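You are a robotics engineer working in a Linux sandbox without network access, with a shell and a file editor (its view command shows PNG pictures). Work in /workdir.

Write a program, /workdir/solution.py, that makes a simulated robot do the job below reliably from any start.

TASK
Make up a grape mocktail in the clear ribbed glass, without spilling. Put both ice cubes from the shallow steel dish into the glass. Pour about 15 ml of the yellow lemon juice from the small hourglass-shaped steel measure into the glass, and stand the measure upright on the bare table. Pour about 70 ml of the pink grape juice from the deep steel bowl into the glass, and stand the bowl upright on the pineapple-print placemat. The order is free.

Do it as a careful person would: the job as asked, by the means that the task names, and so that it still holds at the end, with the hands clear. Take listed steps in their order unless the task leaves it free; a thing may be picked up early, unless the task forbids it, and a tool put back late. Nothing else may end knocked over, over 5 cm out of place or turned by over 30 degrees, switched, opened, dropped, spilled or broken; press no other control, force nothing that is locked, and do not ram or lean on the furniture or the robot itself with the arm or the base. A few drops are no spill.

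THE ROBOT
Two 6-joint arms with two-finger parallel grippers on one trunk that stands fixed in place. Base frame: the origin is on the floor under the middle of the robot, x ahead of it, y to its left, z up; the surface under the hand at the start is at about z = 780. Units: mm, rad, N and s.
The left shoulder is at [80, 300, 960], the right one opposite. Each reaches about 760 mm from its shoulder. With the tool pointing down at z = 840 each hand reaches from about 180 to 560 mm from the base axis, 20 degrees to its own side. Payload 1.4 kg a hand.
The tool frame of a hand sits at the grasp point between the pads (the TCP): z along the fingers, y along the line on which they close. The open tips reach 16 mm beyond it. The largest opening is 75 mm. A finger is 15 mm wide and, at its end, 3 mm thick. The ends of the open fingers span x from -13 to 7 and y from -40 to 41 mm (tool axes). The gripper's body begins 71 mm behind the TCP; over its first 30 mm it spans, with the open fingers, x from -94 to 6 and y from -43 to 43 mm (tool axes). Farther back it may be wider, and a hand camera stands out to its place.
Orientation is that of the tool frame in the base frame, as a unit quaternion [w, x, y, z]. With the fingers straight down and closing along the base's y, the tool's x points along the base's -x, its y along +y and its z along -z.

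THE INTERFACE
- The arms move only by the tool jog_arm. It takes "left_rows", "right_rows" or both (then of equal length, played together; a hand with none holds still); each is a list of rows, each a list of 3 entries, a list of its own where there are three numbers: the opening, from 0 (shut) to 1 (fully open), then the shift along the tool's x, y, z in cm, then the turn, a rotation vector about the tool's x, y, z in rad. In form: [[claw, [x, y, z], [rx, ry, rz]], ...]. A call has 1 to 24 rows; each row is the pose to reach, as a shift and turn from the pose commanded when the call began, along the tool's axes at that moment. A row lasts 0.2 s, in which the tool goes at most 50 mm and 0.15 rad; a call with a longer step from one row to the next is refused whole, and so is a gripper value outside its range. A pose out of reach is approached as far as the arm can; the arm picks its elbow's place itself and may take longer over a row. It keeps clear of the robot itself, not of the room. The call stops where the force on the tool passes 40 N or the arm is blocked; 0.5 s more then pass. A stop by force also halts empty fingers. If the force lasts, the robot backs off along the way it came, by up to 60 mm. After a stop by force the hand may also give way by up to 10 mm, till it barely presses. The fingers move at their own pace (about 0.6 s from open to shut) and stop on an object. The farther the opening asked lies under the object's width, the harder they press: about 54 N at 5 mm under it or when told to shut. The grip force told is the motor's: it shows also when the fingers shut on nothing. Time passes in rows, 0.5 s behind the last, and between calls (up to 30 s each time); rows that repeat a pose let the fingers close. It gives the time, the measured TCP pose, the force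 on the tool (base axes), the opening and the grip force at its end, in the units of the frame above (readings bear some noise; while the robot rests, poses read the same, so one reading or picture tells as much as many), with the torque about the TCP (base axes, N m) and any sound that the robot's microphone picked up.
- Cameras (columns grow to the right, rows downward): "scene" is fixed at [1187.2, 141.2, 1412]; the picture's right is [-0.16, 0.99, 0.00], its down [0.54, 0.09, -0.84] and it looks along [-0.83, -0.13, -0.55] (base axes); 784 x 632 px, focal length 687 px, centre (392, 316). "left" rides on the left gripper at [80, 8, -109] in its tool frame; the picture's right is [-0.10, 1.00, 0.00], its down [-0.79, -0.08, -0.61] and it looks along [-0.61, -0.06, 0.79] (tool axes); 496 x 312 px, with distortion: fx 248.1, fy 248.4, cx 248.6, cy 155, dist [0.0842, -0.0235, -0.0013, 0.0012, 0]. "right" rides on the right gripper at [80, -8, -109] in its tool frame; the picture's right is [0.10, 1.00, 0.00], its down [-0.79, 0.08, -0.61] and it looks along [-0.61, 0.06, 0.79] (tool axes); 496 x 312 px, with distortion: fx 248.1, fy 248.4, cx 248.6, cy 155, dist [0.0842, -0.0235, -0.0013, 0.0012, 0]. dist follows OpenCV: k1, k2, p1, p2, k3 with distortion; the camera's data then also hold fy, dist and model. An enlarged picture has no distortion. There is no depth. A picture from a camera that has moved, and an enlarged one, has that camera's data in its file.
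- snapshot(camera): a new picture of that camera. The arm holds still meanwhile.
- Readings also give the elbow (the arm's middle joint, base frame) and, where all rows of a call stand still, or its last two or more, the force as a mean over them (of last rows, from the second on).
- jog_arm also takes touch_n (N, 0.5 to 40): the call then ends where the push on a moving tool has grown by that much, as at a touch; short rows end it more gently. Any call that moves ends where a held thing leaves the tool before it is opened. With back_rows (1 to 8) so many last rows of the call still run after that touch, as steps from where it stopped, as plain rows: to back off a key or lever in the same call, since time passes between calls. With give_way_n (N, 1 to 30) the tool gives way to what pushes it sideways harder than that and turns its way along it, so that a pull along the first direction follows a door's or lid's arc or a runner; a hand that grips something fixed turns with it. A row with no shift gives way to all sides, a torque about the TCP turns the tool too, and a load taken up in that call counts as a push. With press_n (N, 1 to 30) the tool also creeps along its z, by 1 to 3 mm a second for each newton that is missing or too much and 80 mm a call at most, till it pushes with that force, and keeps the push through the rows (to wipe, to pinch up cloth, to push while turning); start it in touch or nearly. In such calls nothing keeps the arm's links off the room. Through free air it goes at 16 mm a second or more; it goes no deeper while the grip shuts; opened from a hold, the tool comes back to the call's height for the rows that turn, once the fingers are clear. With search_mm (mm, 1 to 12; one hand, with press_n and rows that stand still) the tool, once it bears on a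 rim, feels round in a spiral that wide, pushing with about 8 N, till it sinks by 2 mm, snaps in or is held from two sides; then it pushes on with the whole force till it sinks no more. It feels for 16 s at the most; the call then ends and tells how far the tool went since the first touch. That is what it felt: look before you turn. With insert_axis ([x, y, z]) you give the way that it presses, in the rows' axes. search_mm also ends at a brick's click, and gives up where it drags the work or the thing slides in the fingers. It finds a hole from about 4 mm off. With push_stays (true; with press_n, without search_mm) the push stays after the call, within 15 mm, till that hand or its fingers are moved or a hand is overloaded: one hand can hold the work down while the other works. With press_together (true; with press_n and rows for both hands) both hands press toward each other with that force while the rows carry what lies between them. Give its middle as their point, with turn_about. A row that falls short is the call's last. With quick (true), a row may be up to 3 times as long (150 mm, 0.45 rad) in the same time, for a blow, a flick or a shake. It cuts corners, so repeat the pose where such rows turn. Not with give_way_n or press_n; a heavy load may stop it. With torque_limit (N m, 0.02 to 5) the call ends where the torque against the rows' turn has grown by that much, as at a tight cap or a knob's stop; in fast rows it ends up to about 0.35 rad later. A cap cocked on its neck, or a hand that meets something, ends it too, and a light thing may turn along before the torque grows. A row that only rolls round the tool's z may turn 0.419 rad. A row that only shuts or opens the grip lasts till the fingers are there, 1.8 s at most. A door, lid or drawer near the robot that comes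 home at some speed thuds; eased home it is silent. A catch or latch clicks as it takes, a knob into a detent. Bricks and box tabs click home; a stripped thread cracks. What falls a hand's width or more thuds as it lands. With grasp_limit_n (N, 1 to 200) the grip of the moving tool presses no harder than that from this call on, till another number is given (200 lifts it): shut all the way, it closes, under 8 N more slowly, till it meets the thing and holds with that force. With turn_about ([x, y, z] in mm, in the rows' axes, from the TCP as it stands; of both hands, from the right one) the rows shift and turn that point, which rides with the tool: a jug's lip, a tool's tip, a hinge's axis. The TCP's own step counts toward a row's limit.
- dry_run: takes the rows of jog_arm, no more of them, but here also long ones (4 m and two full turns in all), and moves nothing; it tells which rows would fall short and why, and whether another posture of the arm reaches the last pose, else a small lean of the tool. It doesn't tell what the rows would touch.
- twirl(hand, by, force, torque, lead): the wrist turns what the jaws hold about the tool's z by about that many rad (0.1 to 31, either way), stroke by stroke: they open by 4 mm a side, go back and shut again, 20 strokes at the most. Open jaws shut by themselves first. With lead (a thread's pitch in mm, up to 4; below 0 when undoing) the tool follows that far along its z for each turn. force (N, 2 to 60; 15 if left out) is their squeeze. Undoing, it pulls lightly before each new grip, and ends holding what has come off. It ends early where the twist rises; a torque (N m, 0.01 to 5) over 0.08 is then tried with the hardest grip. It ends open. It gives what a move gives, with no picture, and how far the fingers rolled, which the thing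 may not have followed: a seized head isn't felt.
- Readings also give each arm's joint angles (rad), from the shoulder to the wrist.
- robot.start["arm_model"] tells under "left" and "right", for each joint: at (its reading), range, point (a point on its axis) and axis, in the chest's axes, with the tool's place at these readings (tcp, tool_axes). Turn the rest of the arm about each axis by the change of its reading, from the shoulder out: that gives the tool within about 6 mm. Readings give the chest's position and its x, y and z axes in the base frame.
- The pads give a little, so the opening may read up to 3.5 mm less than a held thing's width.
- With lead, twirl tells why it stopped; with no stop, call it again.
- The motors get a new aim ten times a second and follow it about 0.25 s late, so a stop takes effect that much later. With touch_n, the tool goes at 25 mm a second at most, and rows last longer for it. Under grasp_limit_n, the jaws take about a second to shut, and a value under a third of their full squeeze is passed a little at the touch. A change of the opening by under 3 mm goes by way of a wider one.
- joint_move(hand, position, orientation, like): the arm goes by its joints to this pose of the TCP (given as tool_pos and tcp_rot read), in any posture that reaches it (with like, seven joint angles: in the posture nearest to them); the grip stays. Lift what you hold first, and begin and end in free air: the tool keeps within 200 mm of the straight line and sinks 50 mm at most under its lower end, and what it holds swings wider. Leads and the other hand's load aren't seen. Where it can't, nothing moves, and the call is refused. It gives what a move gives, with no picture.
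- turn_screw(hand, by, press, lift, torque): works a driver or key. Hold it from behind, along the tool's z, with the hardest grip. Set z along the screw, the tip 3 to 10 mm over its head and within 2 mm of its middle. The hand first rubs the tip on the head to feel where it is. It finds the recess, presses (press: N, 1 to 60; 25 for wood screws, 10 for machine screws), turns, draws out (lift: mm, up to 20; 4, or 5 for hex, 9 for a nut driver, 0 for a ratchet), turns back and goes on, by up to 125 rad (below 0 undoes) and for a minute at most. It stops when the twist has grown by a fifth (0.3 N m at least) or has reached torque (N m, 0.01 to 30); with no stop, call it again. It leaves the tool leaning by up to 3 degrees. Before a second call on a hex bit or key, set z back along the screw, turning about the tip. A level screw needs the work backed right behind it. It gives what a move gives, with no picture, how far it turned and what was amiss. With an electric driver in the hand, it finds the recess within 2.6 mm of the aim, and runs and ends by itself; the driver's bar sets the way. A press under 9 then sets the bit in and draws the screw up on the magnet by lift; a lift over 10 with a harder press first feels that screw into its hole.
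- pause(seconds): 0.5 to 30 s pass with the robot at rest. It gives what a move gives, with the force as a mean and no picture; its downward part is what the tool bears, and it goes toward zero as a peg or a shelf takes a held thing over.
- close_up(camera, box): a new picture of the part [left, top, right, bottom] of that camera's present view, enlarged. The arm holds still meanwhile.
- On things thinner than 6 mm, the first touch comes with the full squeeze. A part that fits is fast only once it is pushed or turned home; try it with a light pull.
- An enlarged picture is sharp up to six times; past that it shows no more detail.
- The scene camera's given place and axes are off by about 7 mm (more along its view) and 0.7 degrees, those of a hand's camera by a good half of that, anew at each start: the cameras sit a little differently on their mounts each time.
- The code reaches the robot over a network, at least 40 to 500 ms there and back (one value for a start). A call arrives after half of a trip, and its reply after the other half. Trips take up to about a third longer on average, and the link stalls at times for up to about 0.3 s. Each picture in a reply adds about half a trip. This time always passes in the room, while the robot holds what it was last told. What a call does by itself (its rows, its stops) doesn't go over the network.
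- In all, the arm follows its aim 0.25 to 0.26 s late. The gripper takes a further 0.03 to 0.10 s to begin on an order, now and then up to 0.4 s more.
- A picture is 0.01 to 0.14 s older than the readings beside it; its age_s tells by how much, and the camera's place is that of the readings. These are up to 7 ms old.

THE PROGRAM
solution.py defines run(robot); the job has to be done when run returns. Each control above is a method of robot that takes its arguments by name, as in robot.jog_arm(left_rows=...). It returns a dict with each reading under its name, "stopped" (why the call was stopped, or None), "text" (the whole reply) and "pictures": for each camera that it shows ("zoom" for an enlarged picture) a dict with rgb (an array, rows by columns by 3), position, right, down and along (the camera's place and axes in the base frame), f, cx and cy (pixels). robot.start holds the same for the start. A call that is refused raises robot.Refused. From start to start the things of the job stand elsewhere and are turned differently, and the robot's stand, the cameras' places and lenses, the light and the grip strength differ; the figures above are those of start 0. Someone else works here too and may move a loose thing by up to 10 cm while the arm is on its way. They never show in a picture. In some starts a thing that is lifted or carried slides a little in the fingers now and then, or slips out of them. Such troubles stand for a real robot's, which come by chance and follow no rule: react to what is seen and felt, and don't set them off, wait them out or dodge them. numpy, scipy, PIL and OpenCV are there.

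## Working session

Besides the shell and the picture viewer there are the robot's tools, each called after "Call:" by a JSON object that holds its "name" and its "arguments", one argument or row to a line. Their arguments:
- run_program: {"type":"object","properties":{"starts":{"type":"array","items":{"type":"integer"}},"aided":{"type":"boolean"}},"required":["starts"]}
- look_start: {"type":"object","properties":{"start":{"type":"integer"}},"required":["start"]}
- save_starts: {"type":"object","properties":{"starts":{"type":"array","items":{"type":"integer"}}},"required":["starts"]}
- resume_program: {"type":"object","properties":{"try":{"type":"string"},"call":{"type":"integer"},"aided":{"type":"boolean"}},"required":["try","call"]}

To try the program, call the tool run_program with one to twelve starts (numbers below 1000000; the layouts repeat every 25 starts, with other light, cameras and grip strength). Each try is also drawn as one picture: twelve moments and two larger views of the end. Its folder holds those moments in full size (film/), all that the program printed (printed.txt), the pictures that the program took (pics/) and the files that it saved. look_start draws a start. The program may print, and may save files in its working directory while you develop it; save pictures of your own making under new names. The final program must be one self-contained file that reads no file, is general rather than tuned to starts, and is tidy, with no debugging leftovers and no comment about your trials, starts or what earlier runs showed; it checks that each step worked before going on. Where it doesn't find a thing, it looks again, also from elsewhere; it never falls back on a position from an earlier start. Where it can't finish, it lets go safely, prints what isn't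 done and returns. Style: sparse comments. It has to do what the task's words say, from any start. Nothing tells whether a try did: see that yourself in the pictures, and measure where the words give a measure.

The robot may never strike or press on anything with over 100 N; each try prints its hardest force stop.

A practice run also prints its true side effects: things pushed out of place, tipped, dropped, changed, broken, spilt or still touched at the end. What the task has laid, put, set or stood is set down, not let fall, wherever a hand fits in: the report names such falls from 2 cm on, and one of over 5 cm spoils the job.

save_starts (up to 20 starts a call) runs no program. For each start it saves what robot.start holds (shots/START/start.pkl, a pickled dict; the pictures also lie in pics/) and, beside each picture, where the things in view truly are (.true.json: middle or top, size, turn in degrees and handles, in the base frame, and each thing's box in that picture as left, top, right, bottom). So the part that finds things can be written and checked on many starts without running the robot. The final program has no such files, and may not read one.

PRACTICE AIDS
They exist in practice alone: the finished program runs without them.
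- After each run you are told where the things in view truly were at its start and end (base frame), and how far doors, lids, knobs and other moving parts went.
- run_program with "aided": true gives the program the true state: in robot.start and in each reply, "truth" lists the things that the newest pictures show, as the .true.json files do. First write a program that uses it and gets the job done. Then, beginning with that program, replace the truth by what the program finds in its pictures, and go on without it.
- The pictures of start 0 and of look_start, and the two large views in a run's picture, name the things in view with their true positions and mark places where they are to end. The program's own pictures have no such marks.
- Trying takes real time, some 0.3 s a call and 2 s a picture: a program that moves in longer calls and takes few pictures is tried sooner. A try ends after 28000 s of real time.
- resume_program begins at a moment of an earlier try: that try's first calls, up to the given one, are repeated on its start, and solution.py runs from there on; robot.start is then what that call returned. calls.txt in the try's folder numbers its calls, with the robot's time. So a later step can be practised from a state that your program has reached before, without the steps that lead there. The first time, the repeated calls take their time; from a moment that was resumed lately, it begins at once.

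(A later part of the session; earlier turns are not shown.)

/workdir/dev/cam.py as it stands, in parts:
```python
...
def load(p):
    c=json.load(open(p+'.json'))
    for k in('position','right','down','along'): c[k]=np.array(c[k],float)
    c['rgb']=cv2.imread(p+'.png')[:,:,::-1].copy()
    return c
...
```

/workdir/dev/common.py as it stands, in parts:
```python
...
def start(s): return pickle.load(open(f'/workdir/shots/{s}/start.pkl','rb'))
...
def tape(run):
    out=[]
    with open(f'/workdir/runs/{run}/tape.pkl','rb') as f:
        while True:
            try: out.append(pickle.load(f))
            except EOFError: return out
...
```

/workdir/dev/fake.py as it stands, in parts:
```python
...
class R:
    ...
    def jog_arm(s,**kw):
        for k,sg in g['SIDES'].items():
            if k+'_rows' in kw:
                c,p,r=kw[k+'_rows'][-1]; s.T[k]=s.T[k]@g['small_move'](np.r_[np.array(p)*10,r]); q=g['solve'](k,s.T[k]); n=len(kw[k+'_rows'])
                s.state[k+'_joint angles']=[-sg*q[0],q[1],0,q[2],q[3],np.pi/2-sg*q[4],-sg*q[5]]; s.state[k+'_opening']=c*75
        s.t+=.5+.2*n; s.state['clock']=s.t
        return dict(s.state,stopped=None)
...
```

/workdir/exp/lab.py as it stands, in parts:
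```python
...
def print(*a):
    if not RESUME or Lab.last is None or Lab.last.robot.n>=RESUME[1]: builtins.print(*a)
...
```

```bash
cd /workdir && cat src/50_arm.py src/60_body.py src/70_scout.py
```

```text
# Moving

FRICTION = np.array([.0045, .012, .008, .007, .007, .0055])
FREE, CARRY, CREEP = (190, .6, 1), (110, .4, 3), (55, .25, 2)


class Arm:
    """Plays joint paths as rows, leading each joint by its friction and by its droop under a load."""

    def __init__(self, robot, rig, side):
        self.robot, self.rig, self.side = robot, rig, side
        self.take(robot.start)
        self.aim, self.goal, self.claw = self.q, self.q, self.opening
        self.drift, self.trim = np.zeros((2, 6))
        self.snags = []
        self.carry()

    def carry(self, cargo=(), mass=0.0):
        self.cargo, self.mass = np.reshape(cargo, (-1, 3)), mass

    def take(self, reply):
        j, s = reply[self.side + '_joint angles'], SIDES[self.side]
        self.q = np.array([-s * j[0], j[1], j[3], j[4], -s * (j[5] - np.pi / 2), -s * j[6]])
        self.opening = reply[self.side + '_opening']

    def actual(self):
        """The joints' readings, with what the load and friction add to their flex."""
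        own, droop = own_torque(self.side, self.q), self.droop(self.q)
        return self.q + flex(own + STIFFNESS * droop, STIFFNESS * (self.q - self.aim - droop)) - flex(own)

    def tool(self):
        return self.rig.tool(self.side, self.actual())

    def droop(self, q):
        T, points, axes = chain(self.side, q)
        middle = self.cargo.sum(0) / max(len(self.cargo), 1)
        return weight_torque(points, axes, place(T, middle), self.mass) / STIFFNESS

    def send(self, aims, **options):
        aims = np.vstack([self.aim, np.clip(aims, LOW - [0, 0, .1, 0, .02, 0], HIGH)])
        T = chain(self.side, aims)[0]
        steps = inverse(T[:-1]) @ T[1:]
        longest = 3 if options.get('quick') else 1
        splits = (np.maximum(norm(origin(steps)) / 47, norm(turn_of(steps)) / .14) / longest).astype(int) + 2
        aims = np.vstack([between(a, b, n)[1:] for a, b, n in zip(aims, aims[1:], splits)])
        for first in range(0, len(aims), 24):
            part = aims[first:first + 24]
            moves = inverse(chain(self.side, self.aim)[0]) @ chain(self.side, part)[0]
            rows = [[float(np.clip(self.claw / 75, 0, 1)), (origin(m) / 10).tolist(), turn_of(m).tolist()]
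                    for m in moves]
            reply = self.robot.jog_arm(**{self.side + '_rows': rows}, **options)
            self.take(reply)
            self.aim = part[-1]
            if reply['stopped']:
                self.regain(reply[self.side + '_joint angles'])
                raise Trouble(f'the {self.side} arm was {reply["stopped"]}')

    def regain(self, like):
        """A stop leaves the commanded pose unknown; this commands the pose that the arm is in."""
        self.aim, self.goal, self.trim = self.q - self.droop(self.q), self.q, np.zeros(6)
        T = chain(self.side, self.aim)[0]
        with suppress(self.robot.Refused):
            self.take(self.robot.joint_move(hand=self.side, position=origin(T).tolist(), like=list(like),
                                            orientation=np.roll(Rotation.from_matrix(T[:3, :3]).as_quat(), 1).tolist()))

    def lead(self, goals):
        aims = []
        for goal, droop in zip(goals, self.droop(goals)):
            self.drift = np.clip(self.drift + (goal - self.goal) / .002, -1, 1)
            self.trim = self.trim * np.exp(-abs(goal - self.goal).max() / .5)
            self.goal = goal
            aims.append(goal + FRICTION * self.drift - droop + self.trim)
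        return np.array(aims)

    def follow(self, path, pace=FREE):
        path = np.vstack([self.goal, path])
        if leeway(path[1:]).min() < -.02:
            raise Trouble(f'a pose is out of reach of the {self.side} arm')
        T = chain(self.side, path)[0]
        steps = inverse(T[:-1]) @ T[1:]
        spans = np.max([norm(origin(steps)) / pace[0], norm(turn_of(steps)) / pace[1],
                        abs(np.diff(path, axis=0)).max(1) / max(1.5 * pace[1], .3)], 0)
        clock = np.r_[0, np.cumsum(spans + 1e-6)] / .2
        ramp = pace[2]
        calls = int(clock[-1] / (23 - ramp)) + 1
        count = max(int(clock[-1] / calls) + 1 + ramp, 2)
        rate = np.minimum(np.minimum(np.arange(count), np.arange(count)[::-1]), ramp) + 1.0
        for call in range(calls):
            times = (call + np.cumsum(rate) / rate.sum()) * clock[-1] / calls
            goals = np.column_stack([np.interp(times, clock, joint) for joint in path.T])
            self.send(self.lead(goals), **({'quick': True} if pace[1] > .7 else {}))

    def line(self, T, pace=CREEP):
        start = self.rig.tool(self.side, self.goal)
        moves = between(np.zeros(6), np.r_[origin(inverse(start) @ T), turn_of(inverse(start) @ T)], 16)
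        self.follow(self.rig.joints(self.side, start @ small_move(moves[1:])), pace)

    def settle(self, within=1.5):
        for _ in range(4):
            miss = inverse(self.tool()) @ self.rig.tool(self.side, self.goal)
            if norm(origin(miss)) < within and norm(turn_of(miss)) < within / 120:
                break
            error = self.goal - self.actual()
            wrong = abs(error) > [.001, .0015, .0015, .003, .003, .003]
            onward = wrong & (error * self.drift > .7 * abs(error))
            self.trim = np.clip(self.trim + np.where(onward, .9, .4) * error * wrong, -.06, .06)
            self.drift = np.where(wrong, np.sign(error), self.drift)
            self.send(self.lead(np.array([self.goal])))

    def grip(self, opening, **options):
        self.claw = opening
        self.send([self.aim] * 2, **options)


# The robot as a whole

BALL = unit(np.array([p for p in zip(*combinations(*[[-1.0, 0.0, 1.0]] * 3)) if any(p)]))
FOLDED = np.array([[-.5, 1.9, 1.2, 0, 0], [-.6, 2.3, .9, 0, 0], [0, 1.7, 1, 0, 0]])


class Body:
    """Both arms and the three cameras. The arm that is at work stays where it is while the other one looks."""

    def __init__(self, robot, vessels):
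        self.robot, self.vessels, self.rig = robot, vessels, Rig()
        self.arms = {side: Arm(robot, self.rig, side) for side in SIDES}
        self.lenses = {camera: View(robot.start['pictures'][camera], self.rig, camera, *self.posture(camera))
                       for camera in ('scene', *SIDES)}
        self.at_work, self.calibrated, self.overview = None, [], []

    def posture(self, camera):
        return (self.arms[camera].q, self.arms[camera].actual()) if camera in SIDES else ()

    def other(self, arm):
        return next(a for a in self.arms.values() if a is not arm)

    def room(self, arm, without=None, **details):
        other = self.other(arm)
        balls, radii = arm_balls(self.rig, other.side, other.q)
        cargo = place(other.tool(), other.cargo[::3])
        return Room(arm, [v for v in self.vessels if v is not without],
                    (np.vstack([balls, cargo]), np.r_[radii, np.full(len(cargo), 20.0)]),
                    **dict({'opening': max(arm.claw, arm.opening), 'load': arm.cargo}, **details))

    def way(self, arm, q, grip=None):
        """A route to a posture, over the top of everything on the table if that can be done."""
        for floor in (HIGH_ENOUGH - 15, TABLE):
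            room = self.room(arm, floor=floor)
            path = route(room, arm.goal, q) if grip is None else upright_route(room, arm.goal, q, grip)
            if path is not None:
                return path
        return None

    def go(self, arm, q):
        self.rise(arm)
        path = self.way(arm, q)
        if path is not None:
            arm.follow(path)
        return path is not None

    def rise(self, arm):
        path = way_up(self.room(arm), arm.goal)
        if len(path) > 1:
            arm.follow(path, CARRY)

    def sight_gaps(self, arm, q, spots, load=()):
        """By how much an arm in each posture clears the scene camera's line of sight to each spot."""
        sight = between(np.array(spots), origin(self.lenses['scene'].pose()), 40).swapaxes(0, 1)
        balls, radii = arm_balls(self.rig, arm.side, q)
        load = place(self.rig.tool(arm.side, q), np.reshape(load, (-1, 3)))
        return ball_gap(sight[:, None], np.zeros(40), np.hstack([balls, load]), np.r_[radii, [18] * load.shape[1]])

    def park(self, arm, spots=None):
        """Folds an arm up where it hides the least from the scene camera."""
        yaw, shape = combinations(np.linspace(-.2, 1.2, 8), np.arange(len(FOLDED)))
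        q = np.c_[yaw * SIDES[arm.side], FOLDED[shape]]
        if spots is None:
            if abs(q - arm.goal).max(1).min() < .01:
                return
            spots = [v.at for v in self.vessels if v.at is not None] + [origin(self.rig.mat())]
        hiding = (70 - self.sight_gaps(arm, q, spots)).clip(0, 100).sum(0)
        cost = hiding + 20 * abs(yaw - .6) + 5 * (120 - self.room(arm, floor=0).gap(q)).clip(0)
        if not any(self.go(arm, choice) for choice in q[np.argsort(cost)[:4]]):
            raise Trouble(f'the {arm.side} arm finds no clear way')

    def masked(self, view, with_cargo):
        """Marks in a view where the robot and its load are in the way."""
        bodies = []
        for arm in self.arms.values():
            centres, radii = arm_balls(self.rig, arm.side, arm.q)
            balls = centres[:, None] + radii[:, None, None] * BALL
            bodies += [*balls[:12]] if arm.side == view.camera else [*balls[:-5], np.vstack(balls[-5:-2])]
            *fingers, gripper = (place(arm.tool(), part) for part in hand_parts(arm.opening))
            bodies += [finger[i:i + 10] for finger in fingers for i in range(0, len(finger) - 5, 5)]
            bodies += [np.vstack([gripper] + [finger[-5:] for finger in fingers])]
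            bodies += [(place(arm.tool(), arm.cargo) + origin(view.pose())) / 2] * with_cargo
        return view.cover(bodies)

    def lens(self, camera, with_cargo=True):
        """What a camera would see now, without a new picture."""
        if camera in SIDES:
            self.lenses[camera].q = self.arms[camera].actual()
        return self.masked(self.lenses[camera], with_cargo)

    def shoot(self, camera, points=None, with_cargo=True):
        if points is None:
            picture = self.robot.snapshot(camera=camera)['pictures'][camera]
        else:
            picture = self.robot.close_up(camera=camera, box=self.lens(camera).frame(points))['pictures']['zoom']
        return self.masked(View(picture, self.rig, camera, *self.posture(camera)), with_cargo)

    def looks(self, points, margin, moves=2, lowest=20 * DEG, held=False):
        """Batches of close-ups of the points: by the cameras as they stand, then by a free hand from elsewhere."""
        def take(cameras):
            views = []
            for camera in cameras:
                lens = self.lens(camera, not held)
                ray = origin(lens.pose()) - middle
                if (lens.sees(points).mean() > .4 and unit(ray)[2] > np.sin(lowest)
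                        and (camera == 'scene' or norm(ray) < 600)):
                    views.append(self.shoot(camera, (points[:, None] + margin * BALL).reshape(-1, 3), not held))
                    tried.append(unit(ray))
            return views

        middle, tried = points.mean(0), []
        free = sorted((a for a in self.calibrated if a is not self.at_work), key=lambda a: norm(root(a.side) - middle))
        yield take(['scene'] + [a.side for a in self.calibrated if a not in free])
        yield take([a.side for a in free])
        for _ in range(moves):
            arm = next((a for a in free if self.look_from_elsewhere(a, points, tried, lowest, held)), None)
            if arm is None:
                return
            tried.append(unit(origin(self.lens(arm.side).pose()) - middle))
            yield take([arm.side])

    def look_from_elsewhere(self, arm, points, tried, lowest, held):
        """Moves a free hand to where its camera sees the points, from another direction than those tried."""
        if self.at_work is None:
            self.park(self.other(arm))
        arm.claw = 75
        middle, lens, room = points.mean(0), self.lens(arm.side), self.room(arm, floor=HIGH_ENOUGH)
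        q, cameras = viewpoints(room, lens, middle[None], np.clip(lowest + 12 * DEG, 15 * DEG, 68 * DEG))
        lens.cover(place(arm.tool(), part) for part in hand_parts(75))
        some = points[::len(points) // 12 + 1]
        sight = some[:, None] + np.geomspace(.15, 1, 16)[:, None] * (origin(cameras)[:, None] - some)[:, :, None]
        other = self.other(arm)
        clear = ball_gap(sight, np.zeros(16), *arm_balls(self.rig, other.side, other.q) if held else room.other) > 3
        seen = (clear & lens.shows(lens.project(some, cameras), 8)).mean(1)
        worth = 4 * seen - .4 * travel(q, arm.goal)
        for direction in tried:
            worth += 3 * np.minimum(norm(unit(origin(cameras) - middle) - direction), .5 if lowest > 0 else 1)
        return any(self.go(arm, q[i]) for i in ranking(seen - .4, -worth)[:3])

    def calibrate(self):
        """Ties the arms to the scene camera through the placemat's print; an arm that can't see it stays parked."""
        rig = self.rig
        rig.x[:], self.calibrated, self.overview = 0, [], []
        for arm in self.arms.values():
            arm.line(shift(max(TABLE + 190 - origin(arm.tool())[2], 0) * UP) @ arm.tool(), FREE)
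        for _ in range(2):
            mat = find_mat(self.shoot('scene'))
            # With no placemat in sight, the arms just clear the view ahead for the next look.
            rig.mat_guess = shift(AHEAD) if mat is None else mat
            for arm in self.arms.values():
                self.park(arm)
        if mat is None:
            raise Trouble('the placemat is not to be seen')
        scene = self.shoot_mat()
        for reach in (20, 8, 5):
            sights = [sight_mat_edges(scene, reach)]
            rig.adjust(sights)
        for arm in sorted(self.arms.values(), key=lambda a: norm(root(a.side) - origin(mat))):
            found = self.calibrate_arm(arm, sights)
            if len(found) >= 3:
                sights += found
                self.calibrated.append(arm)
            rig.adjust(sights)
            self.park(arm)
        if not self.calibrated:
            raise Trouble('neither hand camera recognises the placemat')

    def shoot_mat(self):
        corners = np.c_[np.array([[1, 1], [1, -1], [-1, 1], [-1, -1]]) * (MAT_HALF + 25), np.zeros(4)]
        return self.shoot('scene', place(self.rig.mat(), corners))

    def calibrate_arm(self, arm, sights, wanted=7):
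        rig = self.rig
        spots = place(rig.mat(), level_grid(0, MAT_HALF - 15, 32).reshape(-1, 3))
        for either in self.arms.values():
            self.park(either, spots[np.argsort(norm(spots - root(arm.side)))[:40:8]])
        scene, lens = self.shoot_mat(), self.lens(arm.side)
        spots = spots[scene.shows(scene.project(spots))]
        q, cameras = (a[:200] for a in viewpoints(self.room(arm, floor=HIGH_ENOUGH), lens, spots, 32 * DEG, 80000))
        offsets = spots - origin(cameras)[:, None]
        filled = (lens.shows(lens.project(spots, cameras), 12) * -offsets[..., 2] / norm(offsets) ** 3).sum(1)
        tried, found = [], []
        while len(q) and len(found) < wanted and len(tried) < wanted + 5:
            rich = filled >= min(np.percentile(filled, 35 if found else 70), 2e-4 if found else 3e-4)
            novelty = np.min([norm((q - earlier) * [1, 1, .7, 1.3, 1.6, .7]) for earlier in tried or [q.mean(0)]], 0)
            tried.append(q[np.argmax(9 * rich + novelty - .3 * abs(q - arm.goal).max(1))])
            if not self.go(arm, tried[-1]):
                continue
            self.overview.append(self.shoot(arm.side))
            sight = sight_print(self.overview[-1], scene)
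            if sight is not None:
                found.append(sight)
                rig.adjust(sights + found)
            while len(found) > 2 and not rig.explains(found):
                found = min((found[:i] + found[i + 1:] for i in range(len(found))),
                            key=lambda rest: rig.adjust(sights + rest))
                rig.adjust(sights + found)
        return found


# Keeping track of things

WORKTOP_MIDDLE, WORKTOP_HALF = np.array([-110, 0, 0]), np.array([350, 480])


class Scout:
    """Finds the vessels and the ice, and notices when they have been moved."""

    def __init__(self, body):
        self.body, self.rig, self.in_sight = body, body.rig, set()

    def on_worktop(self, points):
        return (abs(place(inverse(self.rig.mat()), points) - WORKTOP_MIDDLE)[..., :2] < WORKTOP_HALF).all(-1)

    def sightings(self, vessel, spot, wanted):
        """Views that show the vessel at a spot, with the places they give. Empty if too few do; None if it's hidden."""
        found, denied = [], 0
        for views in self.body.looks(spot + vessel.ring(), 16):
            for view in views:
                at, certainty = fit_standing(view, vessel, spot)
                if certainty > .47 and norm(at - spot) < 7:
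                    found.append((view, at))
                else:
                    denied += 1
            if len(found) >= wanted:
                return found
            if denied > 1 + len(found):
                break
        return [] if denied else None

    def surveys(self, vessel):
        """Views and the square to search in them: around the last place, then all over, the least seen parts first."""
        def patch(spot):
            return np.argsort(norm(area - spot))[:110]

        middle, margin, views = place(self.rig.mat(), WORKTOP_MIDDLE), vessel.radius + 10, []
        area = level_grid(np.r_[middle[:2], vessel.top], norm(WORKTOP_HALF), 25).reshape(-1, 3)
        area = area[self.on_worktop(area)]
        if vessel.at is not None:
            for more in filter(None, self.body.looks(area[patch(vessel.at)], margin, 3)):
                views += more
                yield views, vessel.at, 200
        more = self.body.overview * (vessel.at is None) + [self.body.shoot('scene')]
        yield more, middle, norm(WORKTOP_HALF)
        doubt = np.exp(-np.min([norm(area - root(side)) for side in SIDES], 0) / 400)
        for _ in range(7):
            doubt *= .6 ** sum(view.sees(area) & view.resolves(area) for view in more)
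            part = max(map(patch, area), key=lambda part: doubt[part].sum())
            doubt[part] *= .5
            more = sum(self.body.looks(area[part], margin, 1), [])
            if more:
                yield more, area[part].mean(0), 250

    def search(self, vessel):
        """Sightings of a vessel from two sides."""
        tried = []
        for views, middle, half in self.surveys(vessel):
            spots = rim_spots(views, vessel, middle, half, self.on_worktop, len(tried) + 2)
            for spot in [s for s in spots if all(norm(s - earlier) > 5 for earlier in tried)][:2]:
                tried.append(spot)
                found = self.sightings(vessel, spot, 2)
                if found and not (isinstance(vessel, Dish) and holds_grapes(found)):
                    return found
        raise Trouble(f'the {vessel.name} is not to be seen standing anywhere')

    def locate(self, vessel, unless_hidden=False):
        found = vessel.at is not None and self.sightings(vessel, vessel.at, 1)
        if found is None and unless_hidden:
            return
        self.in_sight.discard(vessel)
        found = found or self.search(vessel)
        # The working hand's own camera shares its errors, and a steep view doesn't depend on heights.
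        own = self.body.at_work and self.body.at_work.side
        weights = [unit(origin(view.pose()) - at)[2] ** 4 * (4 if view.camera == own else 1) for view, at in found]
        vessel.at = np.average([at for _, at in found], 0, weights)
        self.in_sight.add(vessel)

    def check(self, vessel, **options):
        before = vessel.at
        self.locate(vessel, **options)
        if norm(vessel.at - before) >= 7:
            raise Moved(f'the {vessel.name} has been moved')

    def in_hand(self, vessel, arm, grip):
        """The pose of a held vessel as seen."""
        pose = self.in_grip(vessel, arm, grip)
        if pose is None:
            points = place(shift(-25 * UP) @ arm.tool() @ inverse(grip), vessel.ring())
            views = sum(self.body.looks(points, 50, 1, held=True), [])
            pose = self.in_grip(vessel, arm, inverse(fit_slide(views, vessel, arm.tool(), grip)) @ arm.tool())
        if pose is None:
            raise Trouble(f'the {vessel.name} is not to be seen in the hand')
        return pose

    def in_grip(self, vessel, arm, grip):
        points, views, rough = vessel.skin() if vessel.flanks else vessel.ring(), [], arm.tool() @ inverse(grip)
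        for more in filter(None, self.body.looks(place(rough, points), 20, 2, -1.0, held=True)):
            views += more
            rough = fit_slip(views, vessel, arm.tool(), grip)
            fine = fit_finely(views, vessel, rough, arm.side)
            if fine is not None:
                return fine
        views = [view for view in views if Trace(view, vessel.rim, rough).support(.5) > .55]
        return least_slip(views, vessel, rough, arm.tool(), grip) if views else None

    def level_has_sunk(self, vessel, pose):
        for views in self.body.looks(place(pose, vessel.ring()), 12, 2, 25 * DEG, held=True):
            for view in views:
                higher, right = (shore_support(view, vessel, pose, depths) for depths in vessel.levels)
                if right > max(higher + .1, .33):
                    return True
        return False

    def watch(self, points):
        """Looks at the points, and gives a function that tells whether they still look the same."""
        def unchanged():
            if before is None:
                return False
            after = self.body.shoot(before.camera, points)
            seen = before.sees(points) & after.sees(points)
            old, new = (sample(blur(view.rgb.mean(-1), 4), view.project(points)) for view in (before, after))
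            return seen.mean() > .4 and np.ptp((new - old)[seen]) < 8

        before = next((views[0] for views in self.body.looks(points, 0, 1) if views), None)
        return unchanged

    def cube_at(self, spot, doubted=False):
        for views in self.body.looks(spot + 15 * BALL, 22, 1, (62 if doubted else 25) * DEG):
            cubes = [(certainty, pose) for view in views
                     for certainty, pose in find_cubes(view, spot, 30, lambda grid: norm(grid - spot) < 9, 2)
                     if not doubted or certainty > .66 and looks_like_ice(view, pose)]
            certainty, pose = max(cubes, key=lambda cube: cube[0], default=(0, None))
            if certainty > .45:
                return pose
        return None

    def cubes_in_dish(self, dish, moves):
        middle = np.r_[dish.at[:2], DISH_FLOOR + CUBE_HEIGHT]
        for views in self.body.looks(dish.at + dish.ring(), 5, moves, 65 * DEG):
            cubes = [pose for view in views if view.sees(dish.at + dish.ring()).mean() > .8
                     for certainty, pose in find_cubes(view, middle, 85, lambda grid: norm(grid - middle) < 64)
                     if certainty > .52]
            if cubes:
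                return cubes
        return []

    def stray_cubes(self, places):
        """Cubes that lie on the table around any of the places."""
        def open_ground(grid):
            return self.on_worktop(grid) & np.all([norm((grid - v.at)[..., :2]) > v.radii[-1] + 8
                                                   for v in self.body.vessels if v.at is not None], 0)

        tried = []
        for middle in (np.r_[p[:2], TABLE + CUBE_HEIGHT + 1] for p in places):
            for views in self.body.looks(level_grid(middle, 130, 26).reshape(-1, 3), 30, 2):
                cubes = [cube for view in views for cube in find_cubes(view, middle, 200, open_ground, 10)[:2]]
                for certainty, pose in sorted(cubes, key=lambda cube: -cube[0]):
                    if certainty > .45 and all(norm(origin(pose) - earlier) > 8 for earlier in tried):
                        tried.append(origin(pose))
                        cube = self.cube_at(origin(pose), doubted=True)
                        if cube is not None:
                            return [cube]
        raise Trouble('an ice cube is not to be seen')
```

```bash
cd /workdir && cat > solution.py <<'E'
import pickle, numpy as np
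def run(robot):
    T=[]
    with open('/workdir/runs/034_start131/tape.pkl','rb') as f:
        for _ in range(216): T.append(pickle.load(f))
    rows=T[215][1]['left_rows']
    print(robot.start['left_opening'],robot.start['left_tool_pos'],robot.start['left_grasp_force'])
    end=np.array(rows[-1][1]); rot=np.array(rows[-1][2])
    print(end,rot)
    for k in range(5):
        r=robot.jog_arm(left_rows=[[0.0,(end/5*i/6).tolist(),[0,0,0]] for i in range(1,7)])
        print(r['left_opening'],r['left_grasp_force'],r['left_tool_pos'],r['left_joint angles'],r['stopped'])
        if r['stopped']: break
E
cat runs/035_start131/printed.txt; ls runs/035_start131; tail -5 runs/035_start131/calls.txt | cut -c1-300
```

```text
034_start131 6.3 [639.5, 122.8, 856.3]
0.0 [646.1, 122.2, 988.4] None
calls.txt
film
film.png
printed.txt
solution.py
211 414.6 s jog_arm
212 415.1 s close_up
213 416.9 s jog_arm
214 418.8 s jog_arm
215 421.7 s jog_arm
```

Call:
{"name": "resume_program", "arguments": {
  "try": "034_start131",
  "call": 214
}}

```text
start 131: the program ran to its end; ended at 429 s after 5 calls; force stops 0; side effects: spilled 7 ml or g; juice bowl was dropped, not set down; something was spilt; picture: runs/036_start131/film.png
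truly, at the start (base frame, mm): ice cube middle [339.0, 397.0, 792.0], turned -104.0 degrees; ribbed glass middle [315.0, 188.0, 838.0], turned -45.0 degrees; ice cube middle [408.0, 345.0, 792.0], turned -3.0 degrees; spirit measure middle [239.0, -37.0, 824.0], turned 71.0 degrees; dark wooden table top [670.0, 200.0, 780.0], turned -90.0 degrees; steel bowl middle [684.0, 158.0, 812.0], turned 129.0 degrees; pineapple print placemat middle [648.0, 200.0, 781.0], its own corners [[468.0, 460.0, 781.0], [468.0, -60.0, 781.0], [828.0, -60.0, 781.0], [828.0, 460.0, 781.0]], 100% lying open; ice dish middle [370.0, 370.0, 798.0], turned -90.0 degrees; lemon half middle [525.0, -345.0, 813.0], turned -90.0 degrees; lemon half middle [560.0, -415.0, 811.0], turned 10.0 degrees; lemon half middle [615.0, -350.0, 814.0], turned -40.0 degrees; wooden board middle [580.0, -430.0, 788.0], turned -90.0 degrees; mint sprig middle [514.0, -506.0, 799.0], turned -105.0 degrees; black grape middle [524.0, 540.0, 791.0], turned -83.0 degrees; mint sprig middle [580.0, -511.0, 799.0], turned -80.0 degrees; black grape middle [556.0, 536.0, 791.0], turned 39.0 degrees
truly, at the end (base frame, mm): ribbed glass middle [315.0, 188.0, 838.0], turned -45.0 degrees; spirit measure middle [298.0, -23.0, 824.0], turned 80.0 degrees; dark wooden table top [670.0, 200.0, 780.0], turned -90.0 degrees; steel bowl middle [687.0, 153.0, 812.0], turned 143.0 degrees; pineapple print placemat middle [648.0, 200.0, 781.0], its own corners [[468.0, 460.0, 781.0], [468.0, -60.0, 781.0], [828.0, -60.0, 781.0], [828.0, 460.0, 781.0]], 100% lying open; mint sprig middle [514.0, -506.0, 799.0], turned -105.0 degrees; bar spoon middle [865.0, 40.0, 784.0], turned -90.0 degrees; lemon half middle [525.0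, -345.0, 813.0], turned -90.0 degrees; lemon half middle [560.0, -415.0, 811.0], turned 10.0 degrees; mint sprig middle [580.0, -511.0, 799.0], turned -80.0 degrees; wooden board middle [580.0, -430.0, 788.0], turned -90.0 degrees; lemon half middle [615.0, -350.0, 814.0], turned -40.0 degrees; wooden muddler middle [802.0, -178.0, 796.0], turned -86.0 degrees; mint sprig middle [645.0, -491.0, 799.0], turned -55.0 degrees; ice dish middle [370.0, 370.0, 798.0], turned -90.0 degrees; lid middle [760.0, -520.0, 990.0], turned -90.0 degrees
6.3 [639.5, 122.8, 856.3] 50.9
[-3.7246437   5.81416332 -7.18918748] [0.01883722 0.01955471 0.00335809]
6.3 50.2 [639.0, 123.5, 875.2] [0.382, 0.88, 0.0, 1.162, 0.374, 1.689, -0.834] None
6.3 51.3 [638.4, 123.8, 895.3] [0.382, 0.859, 0.0, 1.121, 0.438, 1.689, -0.834] None
6.3 50.8 [638.9, 123.7, 915.9] [0.382, 0.845, 0.0, 1.061, 0.508, 1.689, -0.834] None
0.0 38.4 [642.3, 122.9, 950.1] [0.382, 0.82, 0.0, 0.988, 0.571, 1.693, -0.834] None
0.0 38.7 [641.4, 122.5, 949.1] [0.382, 0.82, 0.0, 0.988, 0.574, 1.691, -0.833] stopped in row 1 (left hand): the held thing left the tool; the commanded pose is now the measured one
```

```bash
cd /workdir && cat exp/log.py | head -120; cat build.sh; cat dev/upto.py
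```

```text
# ---- development only: log ----
import time as _time, traceback as _tb, pickle
np.set_printoptions(precision=1,suppress=True,linewidth=200)
_J=[]; _LOG=[]; _SHOTS=[]
def _log(*a):
    r=_J[0].body.robot
    if not _LOG: _LOG.append(open('log.txt','w'))
    print(f'{r.n:4} {r.clock:5.0f}',*a,file=_LOG[0],flush=True)
def _true(name):
    return [(t['centre'],t['tilt']) for t in _J[0].body.robot.truth or [] if name.split()[-1] in t['name'] and 'grape' not in t['name']]
def _spy(cls,name,after=None,before=None):
    f=getattr(cls,name) if cls else globals()[name]
    def g(*a,**k):
        if before: before(*a,**k)
        try: out=f(*a,**k)
        except Exception as e:
            if not hasattr(e,'logged'):
                e.logged=1; _log('!!',name,type(e).__name__,e,[f.name for f in _tb.extract_tb(e.__traceback__) if f.name!='g'])
                if isinstance(e,Trouble): print(_J[0].body.robot.n,'!!',name,str(e)[:110])
            raise
        if after: after(out,*a,**k)
        return out
    setattr(cls,name,g) if cls else globals().__setitem__(name,g)
_spy(Job,'__init__',lambda o,s,r:(_J.clear(),_J.append(s),_LOG.clear(),_SHOTS.clear()))
for _n in ('take_cube','drop_cube','take','pour','stand','add_ice','add_juice'):
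    _spy(Job,_n,None,lambda s,*a,_n=_n,**k:_log('==',_n,getattr(a[0],'name','') if a else ''))
_spy(Job,'plan_take',lambda o,s,v:_log('plan',o[0].side,'grip',origin(o[1]),'axis',o[1][:3,2]*10))
_spy(Job,'come_above',lambda o,s,p:_log('above',o[0],len(o[1]),s.arm.side,s.arm.q))
def _held(o,s,**k): _log('HELD',place(o,[0,0,-s.held.height/2]),'tilt',round(lean(o)/DEG,1),'true',_true(s.held.name),'change',origin(s._g@inverse(s.grip)),turn_of(s._g@inverse(s.grip))/DEG,'opening',s.arm.opening,'dz %.0f'%origin(s.grip-s.first_grip)[2])
_spy(Job,'regard',_held,lambda s,**k:setattr(s,'_g',s.grip))
_spy(Arm,'grip',lambda o,s,op,**k:_log('grip',round(op),'->',s.opening,'miss',origin(s.tool())-origin(s.rig.tool(s.side,s.goal))))
_spy(Body,'calibrate',lambda o,s:_log('calibrated chi',round((s.rig.x**2).sum()),len(s.overview)))
_spy(Body,'look_from_elsewhere',lambda o,s,arm,*a:_log('  elsewhere',arm.side,o))
_spy(Scout,'locate',lambda o,s,v,**k:_log('locate',v.name,v.at,_true(v.name)))
_spy(Scout,'search',None,lambda s,v:_log('search',v.name))
_spy(Scout,'stray_cubes',None,lambda s,v:_log('stray',v))
_spy(None,'fit_standing',lambda o,w,v,spot:_log('  fit',v.name,w.camera,w.n,o[0]-spot,'%.2f'%o[1],'shown %.1f'%w.sees(spot+v.ring()).mean()))
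_spy(None,'fit_slip',lambda o,views,v,tool,grip:_SHOTS.append(('held',[w.n for w in views],v.name,tool,grip)))
_spy(None,'fit_finely',lambda o,views,v,rough,side:_log('  fit_held',[(w.camera,w.n) for w in views],round(lean(rough)/DEG,1),o is not None))
_spy(None,'find_cubes',lambda o,w,*a:_log('  cubes',w.camera,w.n,[('%.2f'%c,origin(p)[:2].round().tolist()) for c,p in o[:3]],_true('cube')))
_spy(Scout,'sightings',lambda o,s,v,*a:_SHOTS.extend(('stands',w.n,v.name,at) for w,at in o or []) or o is None and _log('  hidden',v.name))
def _shot(o,s,*a,**k): o.n=s.robot.n; _SHOTS.append(('view',o.n,o.q))
_spy(Body,'shoot',_shot)
_run0=run
def run(robot):
    t=_time.time()
    try:
        _run0(robot)
        g=_J[0].glass
        if g.at is not None: _J[0].body.shoot('scene',np.vstack([g.at+g.ring(),g.at-115*UP+150*heading(around(12))]))
    finally:
        _log('end',round(_time.time()-t)); pickle.dump((_J[0].rig.x,_J[0].rig.mat_guess,_SHOTS),open('shots.pkl','wb'))
_spy(None,'shore_support',lambda o,w,v,P,d:_log('  shore',w.camera,w.n,d,'%.2f'%o))
_spy(Body,'calibrate_arm',lambda o,s,a,*r:_log('arm',a.side,'found',len(o),'shots',len(s.overview)))
#!/bin/bash
# usage: build.sh exp/eN.py [try call]
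cd /workdir; cat src/*.py $1 exp/tape.py > solution.py
if [ -n "$2" ]; then echo "RESUME=('$2',$3)" >> solution.py; else echo "RESUME=()" >> solution.py; fi
# usage: from upto import *; job=upto(run,n)  -> state pickled
from common import *
import copy
class Stop(BaseException): pass
def upto(run,n,cls,name):
    R=Replay(run); J=[]
    f=getattr(cls,name); init=Job.__init__
    def i(s,r): init(s,r); J.append(s)
    def g(*a,**k):
        if R.n>=n: raise Stop(a,k)
        return f(*a,**k)
    Job.__init__=i; setattr(cls,name,g)
    try: globals()['run'](R)
    except Stop as e: return J[0],e.args
    finally: Job.__init__=init; setattr(cls,name,f)
def save(job,args,path):
    job.body.robot=None
    for a in job.body.arms.values(): a.robot=None
    pickle.dump((job,args),open(path,'wb'))
if __name__=='__main__':
    r,n,c,m=sys.argv[1:5]
    job,args=upto(r,int(n),globals()[c],m); save(job,args,f'/workdir/dev/state_{r}_{n}.pkl')
```

```bash
cd /workdir && grep -h -i "plan_take" runs/034_start131/log.txt runs/033_start81/log.txt runs/034_start81/log.txt | cut -c1-400; ls dev; ls runs | wc -l
```

```text
amounts.py
amounts031.txt
amounts2.py
cam.py
common.py
cubes2.py
d166.py
d191.py
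d69.py
ed.py
ends.py
ends2.py
fake.py
feas.py
fitarm.py
geo.py
glass2.py
handpose.py
ice.pkl
kin0.py
layouts.py
lg.sh
lin.pkl
lint.py
list.py
mat.png
mattex.py
mont.py
own0.pkl
own1.pkl
own1.py
own2.py
p.py
plat.py
pours.py
rank.py
rank0.pkl
rank1.pkl
rank2.py
rig0.py
shape.py
shore.pkl
state_031_start69_197.pkl
sum.py
t1.py
t10.py
t11.py
t12.py
t13.py
t14.py
t15.py
t16.py
t17.py
t18.py
t19.py
t2.py
t20.py
t21.py
t22.py
t23.py
t24.py
t25.py
t26.py
t27.py
t28.py
t29.py
t3.py
t30.py
t31.py
t32.py
t33.py
t34.py
t35.py
t36.py
t37.py
t38.py
t39.py
t4.py
t40.py
t41.py
t42.py
t43.py
t44.py
t45.py
t46.py
t47.py
t48.py
t49.py
t5.py
t50.py
t51.py
t52.py
t53.py
t54.py
t55.py
t6.py
t7.py
t8.py
t9.py
upto.py
v.py
vol.py
153
```

```bash
cd /workdir && for d in runs/0{2[4-9],3}*_start*; do [ -f $d/log.txt ] || continue; s=${d##*start}; l=$((s%25)); awk -v l=$l -v d=$(basename $d) '/== take bowl/{b=1} /== take measure/{b=0} b&&/ plan /{printf "%2d %s %s\n", l, d, $0}' $d/log.txt; done | sort -n | awk '{print}' | cut -c1-110 | awk '{k=$1; if(c[k]++<2) print}'
```

```text
 0 027_start50  212   369 plan right grip [ 55.3   0.  -19.9] axis [-3.8 -7.1 -6. ]
 1 027_start51  205   349 plan right grip [ 58.    0.  -13.3] axis [-2.7 -8.9 -3.6]
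 2 027_start52  211   401 plan right grip [ 55.3   0.  -19.9] axis [-3.8 -7.1 -6. ]
 3 027_start53  231   351 plan right grip [ 55.6   0.  -20.1] axis [-4.2 -5.7 -7. ]
 4 024_start29  238   336 plan left grip [ 55.8   0.  -20.3] axis [-4.6 -4.2 -7.8]
 4 028_start54  207   297 plan left grip [ 55.8   0.  -20.3] axis [-4.6  4.2 -7.8]
 5 024_start30  273   458 plan left grip [ 55.3   0.  -19.9] axis [-3.8 -7.1 -6. ]
 5 028_start55  199   377 plan right grip [ 55.3   0.  -19.9] axis [-3.8 -7.1 -6. ]
 6 024_start31  323   473 plan left grip [ 55.8   0.  -20.3] axis [-4.6  4.2 -7.8]
 6 028_start56  193   318 plan left grip [ 55.8   0.  -20.3] axis [-4.6  4.2 -7.8]
 7 024_start32  396   646 plan right grip [ 55.8   0.  -20.3] axis [-4.6 -4.2 -7.8]
 7 028_start57  205   348 plan right grip [ 55.8   0.  -20.3] axis [-4.6  4.2 -7.8]
 8 024_start33  227   407 plan left grip [ 55.8   0.  -20.3] axis [-4.6  4.2 -7.8]
 8 028_start58  200   284 plan left grip [ 55.8   0.  -20.3] axis [-4.6  4.2 -7.8]
 9 024_start34  195   326 plan left grip [ 55.8   0.  -20.3] axis [-4.6  4.2 -7.8]
 9 028_start59  224   390 plan left grip [ 55.8   0.  -20.3] axis [-4.6  4.2 -7.8]
10 024_start35  329   559 plan right grip [ 55.8   0.  -20.3] axis [-4.6  4.2 -7.8]
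10 028_start60  192   297 plan right grip [ 55.8   0.  -20.3] axis [-4.6 -4.2 -7.8]
11 024_start36  203   324 plan left grip [ 56.4   0.  -17.1] axis [-3.6  7.7 -5.3]
11 028_start61  217   341 plan left grip [ 56.4   0.  -17.1] axis [-3.6  7.7 -5.3]
12 024_start37  210   316 plan right grip [ 55.6   0.  -20.1] axis [-4.2 -5.7 -7. ]
12 024_start37  224   341 plan right grip [ 55.8   0.  -20.3] axis [-4.6 -4.2 -7.8]
13 024_start38  221   318 plan right grip [ 55.8   0.  -20.3] axis [-4.6 -4.2 -7.8]
13 024_start38  236   335 plan right grip [ 55.8   0.  -20.3] axis [-4.6 -4.2 -7.8]
14 024_start39  208   351 plan right grip [ 55.8   0.  -20.3] axis [-4.6  4.2 -7.8]
15 024_start40  208   359 plan right grip [ 55.8   0.  -20.3] axis [-4.6 -4.2 -7.8]
16 031_start166  302   476 plan right grip [ 55.8   0.  -20.3] axis [-4.6 -4.2 -7.8]
16 031_start191  213   333 plan right grip [ 55.8   0.  -20.3] axis [-4.6 -4.2 -7.8]
17 027_start42  222   340 plan right grip [ 55.6   0.  -20.1] axis [-4.2 -5.7 -7. ]
18 027_start43  244   364 plan right grip [ 56.4   0.  -17.1] axis [-3.6 -7.7 -5.3]
18 031_start68  212   310 plan right grip [ 56.4   0.  -17.1] axis [-3.6 -7.7 -5.3]
19 027_start44  195   289 plan right grip [ 55.8   0.  -20.3] axis [-4.6 -4.2 -7.8]
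19 033_start69  200   315 plan right grip [ 55.8   0.  -20.3] axis [-4.6 -4.2 -7.8]
20 027_start45  205   326 plan right grip [ 55.8   0.  -20.3] axis [-4.6 -4.2 -7.8]
20 028_start45  187   294 plan right grip [ 55.8   0.  -20.3] axis [-4.6 -4.2 -7.8]
21 027_start46  209   329 plan right grip [ 55.8   0.  -20.3] axis [-4.6  4.2 -7.8]
21 031_start71  226   305 plan right grip [ 55.8   0.  -20.3] axis [-4.6 -4.2 -7.8]
22 027_start47  195   318 plan left grip [ 56.4   0.  -17.1] axis [-3.6 -7.7 -5.3]
22 031_start72  197   360 plan left grip [ 56.4   0.  -17.1] axis [-3.6 -7.7 -5.3]
23 027_start48  198   307 plan left grip [ 55.8   0.  -20.3] axis [-4.6  4.2 -7.8]
23 027_start48  204   319 plan left grip [ 55.8   0.  -20.3] axis [-4.6  4.2 -7.8]
24 027_start49  207   341 plan left grip [ 55.8   0.  -20.3] axis [-4.6 -4.2 -7.8]
24 028_start49  226   379 plan left grip [ 55.8   0.  -20.3] axis [-4.6 -4.2 -7.8]
```

```bash
cd /workdir && grep -H "bowl has slid\|bowl hangs\|bowl has slipped\|measure has slid\|measure has slipped\|measure hangs" runs/*/log.txt | cut -c1-130; cat dev/feas.py | head -60
```

```text
runs/028_start55/log.txt: 221   412 !! regard Moved the bowl hangs from the fingertips ['regard']
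runs/028_start55/log.txt: 253   478 !! come_above Moved the bowl has slid in the fingers ['come_above', 'check_hold']
runs/028_start56/log.txt: 156   261 !! come_above Moved the measure has slid in the fingers ['come_above', 'check_hold']
runs/034_start131/log.txt: 215   422 !! come_above Trouble the bowl has slipped out ['come_above', 'check_hold']
runs/034_start138/log.txt: 174   272 !! come_above Moved the measure has slid in the fingers ['come_above', 'check_hold']
runs/034_start138/log.txt: 178   277 !! come_above Moved the measure has slid in the fingers ['come_above', 'check_hold']
import sys; sys.path.insert(0,'dev')
exec(open('src/00_base.py').read()+open('src/10_kin.py').read())
from layouts import layout
np.set_printoptions(precision=2,suppress=True,linewidth=200)
DOWN=turn(Y,np.pi)
cam=np.array([[85,0,-128],[-94,30,-58],[-94,-30,-58],[8,30,-60],[8,-30,-60],[-44,0,-166]]);rad=np.array([18,0,0,0,0,35])
def pour(side,G,r,glass,tilts,deltas):
    g,d=combinations(around(36),deltas)
    V=shift([*glass,920])@turn(UP,g[:,None])@shift([-12,0,0])@turn(Y,tilts[None])@shift([-r,0,0])@turn(UP,d[:,None])
    T=V@G; q=solve(side,T); low=(place(T,cam)[...,2]-rad).min((-1,-2))
    m=np.where(low>830,leeway(q).min(1),-9); return m.max()
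for s in range(25):
    L=layout(s); out=f'{s:2d} bowl '
    for side in SIDES:
        out+=side[0]+':'
        for b in (-10,22,40,55,70):
            G=shift([63,0,-14])@turn(Y,26*DEG)@turn(UP,np.pi/2)@DOWN
            best=-9
            for flip in (0,np.pi):
                G2=G@turn(UP,flip)@turn(Y,b*DEG*-1)
                T=shift([*L['bowl'],843])@turn(UP,around(72))@G2
                m=leeway(solve(side,T)).max()
                if m>0: m=min(m,pour(side,G2,70,L['glass'],np.radians([15,35,55,75]),np.radians(np.arange(75,286,15))))
                best=max(best,m)
            out+=f'{best:5.2f}' if best>0 else '    -'
        out+='  '
    out+=' jig '
    for side in SIDES:
        out+=side[0]+':'
        for b,z in ((-40,-52),(0,-10),(30,-10)):
            G=shift([0,0,z])@DOWN@turn(Y,-b*DEG)
            T=shift([*L['measure'],868])@turn(UP,around(72))@G
            m=leeway(solve(side,T)).max()
            if m>0: m=min(m,pour(side,G,21,L['glass'],np.radians([0,30,55,80]),np.radians(np.arange(0,360,15)) if z<-20 else np.array([0,np.pi])))
            out+=f'{m:5.2f}' if m>0 else '    -'
        out+='  '
    print(out)
print(place(DOWN@turn(Y,-22*DEG),[[0,0,1],[-94,0,-58],[8,0,-60]]))
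```

```bash
cd /workdir && for r in 034_start131 033_start81 034_start81 024_start31 028_start56; do echo $r; awk '/== take bowl/{b=1} b' runs/$r/log.txt | grep -v "  fit " | head -16 | cut -c1-220; done
```

```text
034_start131
 197   385 == take bowl
 198   393 plan left grip [ 55.8   0.  -20.3] axis [-4.6  4.2 -7.8]
 201   399 locate bowl [668.1 151.6 843. ] [([684.0, 158.0, 812.0], 0)]
 201   399 above 0 16 left [-0.4  0.7  1.1  0.6 -0.2  0.8]
 204   403 locate bowl [669.1 149.7 843. ] [([684.0, 158.0, 812.0], 0)]
 212   415 locate bowl [670.1 148.5 843. ] [([684.0, 158.0, 812.0], 0)]
 213   417 grip 0 -> 6.3 miss [ 2.8 -0.1  1.8]
 214   419 == pour bowl
 215   422 !! come_above Trouble the bowl has slipped out ['come_above', 'check_hold']
 217   424 !! grip Trouble the left arm was stopped in row 1 (left hand): the held thing left the tool; the commanded pose is now the measured one ['grip', 'send']
 218   425 grip 0 -> 0.0 miss [ 7.1 -2.9 10.1]
 219   427 grip 10 -> 10.1 miss [ 9.1 -3.4 15.3]
 219   427 == add_juice bowl
 220   427 locate glass [301.2 183.  895. ] [([315.0, 188.0, 838.0], 0)]
 222   431   elsewhere left True
 223   431 search bowl
033_start81
 213   352 == take bowl
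 214   355 plan left grip [ 55.8   0.  -20.3] axis [-4.6 -4.2 -7.8]
 216   360 locate ice dish [352.6 373.7 816. ] [([370.0, 370.0, 798.0], 0)]
 218   360 locate bowl [669.8 163.7 843. ] [([684.0, 158.0, 812.0], 0)]
 218   360 above 0 16 left [-0.   0.7  1.1  0.6  0.1 -0.8]
 221   363 locate bowl [669.8 164.  843. ] [([684.0, 158.0, 812.0], 0)]
 224   368 locate bowl [669.2 165.  843. ] [([684.0, 158.0, 812.0], 0)]
 225   369 grip 0 -> 6.1 miss [ 1.  -1.   0.8]
 226   371 == pour bowl
 229   374   fit_held [('scene', 228), ('left', 229)] 10.1 False
 231   377 !! look_from_elsewhere Trouble the right arm was stopped in row 1 (left hand): the held thing left the tool; the commanded pose is now the measured one ['look_from_elsewhere', '<genexpr>', 'go', 'follow', 'sen
 232   378 grip 0 -> 0.0 miss [ 8.   0.  17.7]
 233   379 grip 10 -> 10.1 miss [ 7.9 -0.9 17.8]
 233   379 == add_juice bowl
 234   379 locate glass [299.6 190.8 895. ] [([315.0, 188.0, 838.0], 0)]
 237   383   elsewhere left True
034_start81
 197   313 == take bowl
 198   316 plan left grip [ 55.8   0.  -20.3] axis [-4.6 -4.2 -7.8]
 200   321 locate ice dish [352.7 373.8 816. ] [([370.0, 370.0, 798.0], 0)]
 202   321 locate bowl [669.5 163.3 843. ] [([684.0, 158.0, 812.0], 0)]
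 202   321 above 0 16 left [-0.   0.7  1.1  0.6  0.1 -0.8]
 205   324 locate bowl [670.5 164.6 843. ] [([684.0, 158.0, 812.0], 0)]
 208   329 locate bowl [669.4 165.1 843. ] [([684.0, 158.0, 812.0], 0)]
 209   330 grip 0 -> 5.8 miss [ 4.3 -0.   3. ]
 210   332 == pour bowl
 213   339 locate glass [299.6 191.  895. ] [([315.0, 188.0, 838.0], 0)]
 215   339 locate ice dish [353.6 372.6 816. ] [([370.0, 370.0, 798.0], 0)]
 215   339 above 0 16 left [ 0.4 -0.1  2.   0.9  0.6  0.3]
 217   339   fit_held [('scene', 216), ('left', 217)] 4.2 True
 217   339 HELD [327.5 281.2 949. ] tilt 4.0 true [([342.0, 279.0, 949.0], 4)] change [-0.6 -4.4 -2.4] [ 4.1 -0.3 -0.8] opening 5.8 dz 2
 221   348   fit_held [('scene', 220), ('left', 221)] 31.9 False
 222   354   elsewhere right True
024_start31
 322   467 == take bowl
 323   473 plan left grip [ 55.8   0.  -20.3] axis [-4.6  4.2 -7.8]
 326   478 locate bowl [670.3 153.3 843. ] [([684.0, 158.0, 812.0], 0)]
 326   478 above 0 16 left [-0.4  0.7  1.1  0.6 -0.1  0.8]
 329   481 locate bowl [669.8 152.8 843. ] [([684.0, 158.0, 812.0], 0)]
 337   490 locate bowl [670.3 153.2 843. ] [([684.0, 158.0, 812.0], 0)]
 338   492 grip 0 -> 5.9 miss [1.6 1.9 3.7]
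 339   494 == pour bowl
 343   504 locate glass [301.  185.2 895. ] [([315.0, 188.0, 838.0], 0)]
 345   504 locate measure [282.5 -24.9 868. ] [([297.0, -21.0, 824.0], 0)]
 345   504 above 0 16 left [-1.3  0.   1.9  1.  -0.7 -0.3]
 347   504   fit_held [('scene', 346), ('left', 347)] 1.6 True
 347   504 HELD [254.6 100.4 948.1] tilt 1.7 true [([269.0, 103.0, 948.0], 2)] change [-0.   4.5 -3.6] [-1.4 -0.3  1.6] opening 5.9
 351   512   fit_held [('scene', 350), ('left', 351)] 31.1 True
 351   512 HELD [257.9 107.9 928.5] tilt 30.7 true [([272.0, 110.0, 929.0], 31)] change [-0.3 -1.2 -0.8] [-0.  -0.1  0.4] opening 5.9
 352   512 locate glass [301.  185.2 895. ] [([315.0, 188.0, 838.0], 0)]
028_start56
 192   312 == take bowl
 193   318 plan left grip [ 55.8   0.  -20.3] axis [-4.6  4.2 -7.8]
 196   324 locate bowl [670.2 148.4 843. ] [([684.0, 158.0, 812.0], 0)]
 196   324 above 0 16 left [-0.4  0.8  1.   0.6 -0.2  0.8]
 199   327 locate bowl [671.  148.4 843. ] [([684.0, 158.0, 812.0], 0)]
 206   334 locate bowl [670.3 149.4 843. ] [([684.0, 158.0, 812.0], 0)]
 207   336 grip 0 -> 6.5 miss [ 0.2 -2.6  0.1]
 208   338 == pour bowl
 212   348 locate glass [301.  183.8 895. ] [([315.0, 188.0, 838.0], 0)]
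 213   348 locate measure [283.1 -42.  868. ] [([300.0, -38.0, 824.0], 0)]
 213   348 above 0 16 left [-1.3  0.   1.9  1.  -0.7 -0.3]
 215   348   fit_held [('scene', 214), ('left', 215)] 1.7 True
 215   348 HELD [256.9  95.9 953.5] tilt 1.4 true [([271.0, 100.0, 953.0], 1)] change [0.7 7.6 0.8] [-0.6  1.1 -2. ] opening 6.3 dz 0
 219   355   fit_held [('scene', 218), ('left', 219)] 30.7 True
 219   355 HELD [257.9 107.  931.4] tilt 30.8 true [([273.0, 109.0, 929.0], 31)] change [-0.3 -1.8  2.1] [ 0.1 -0.2 -0. ] opening 6.3 dz -2
 220   355 locate glass [301.  183.9 895. ] [([315.0, 188.0, 838.0], 0)]
```

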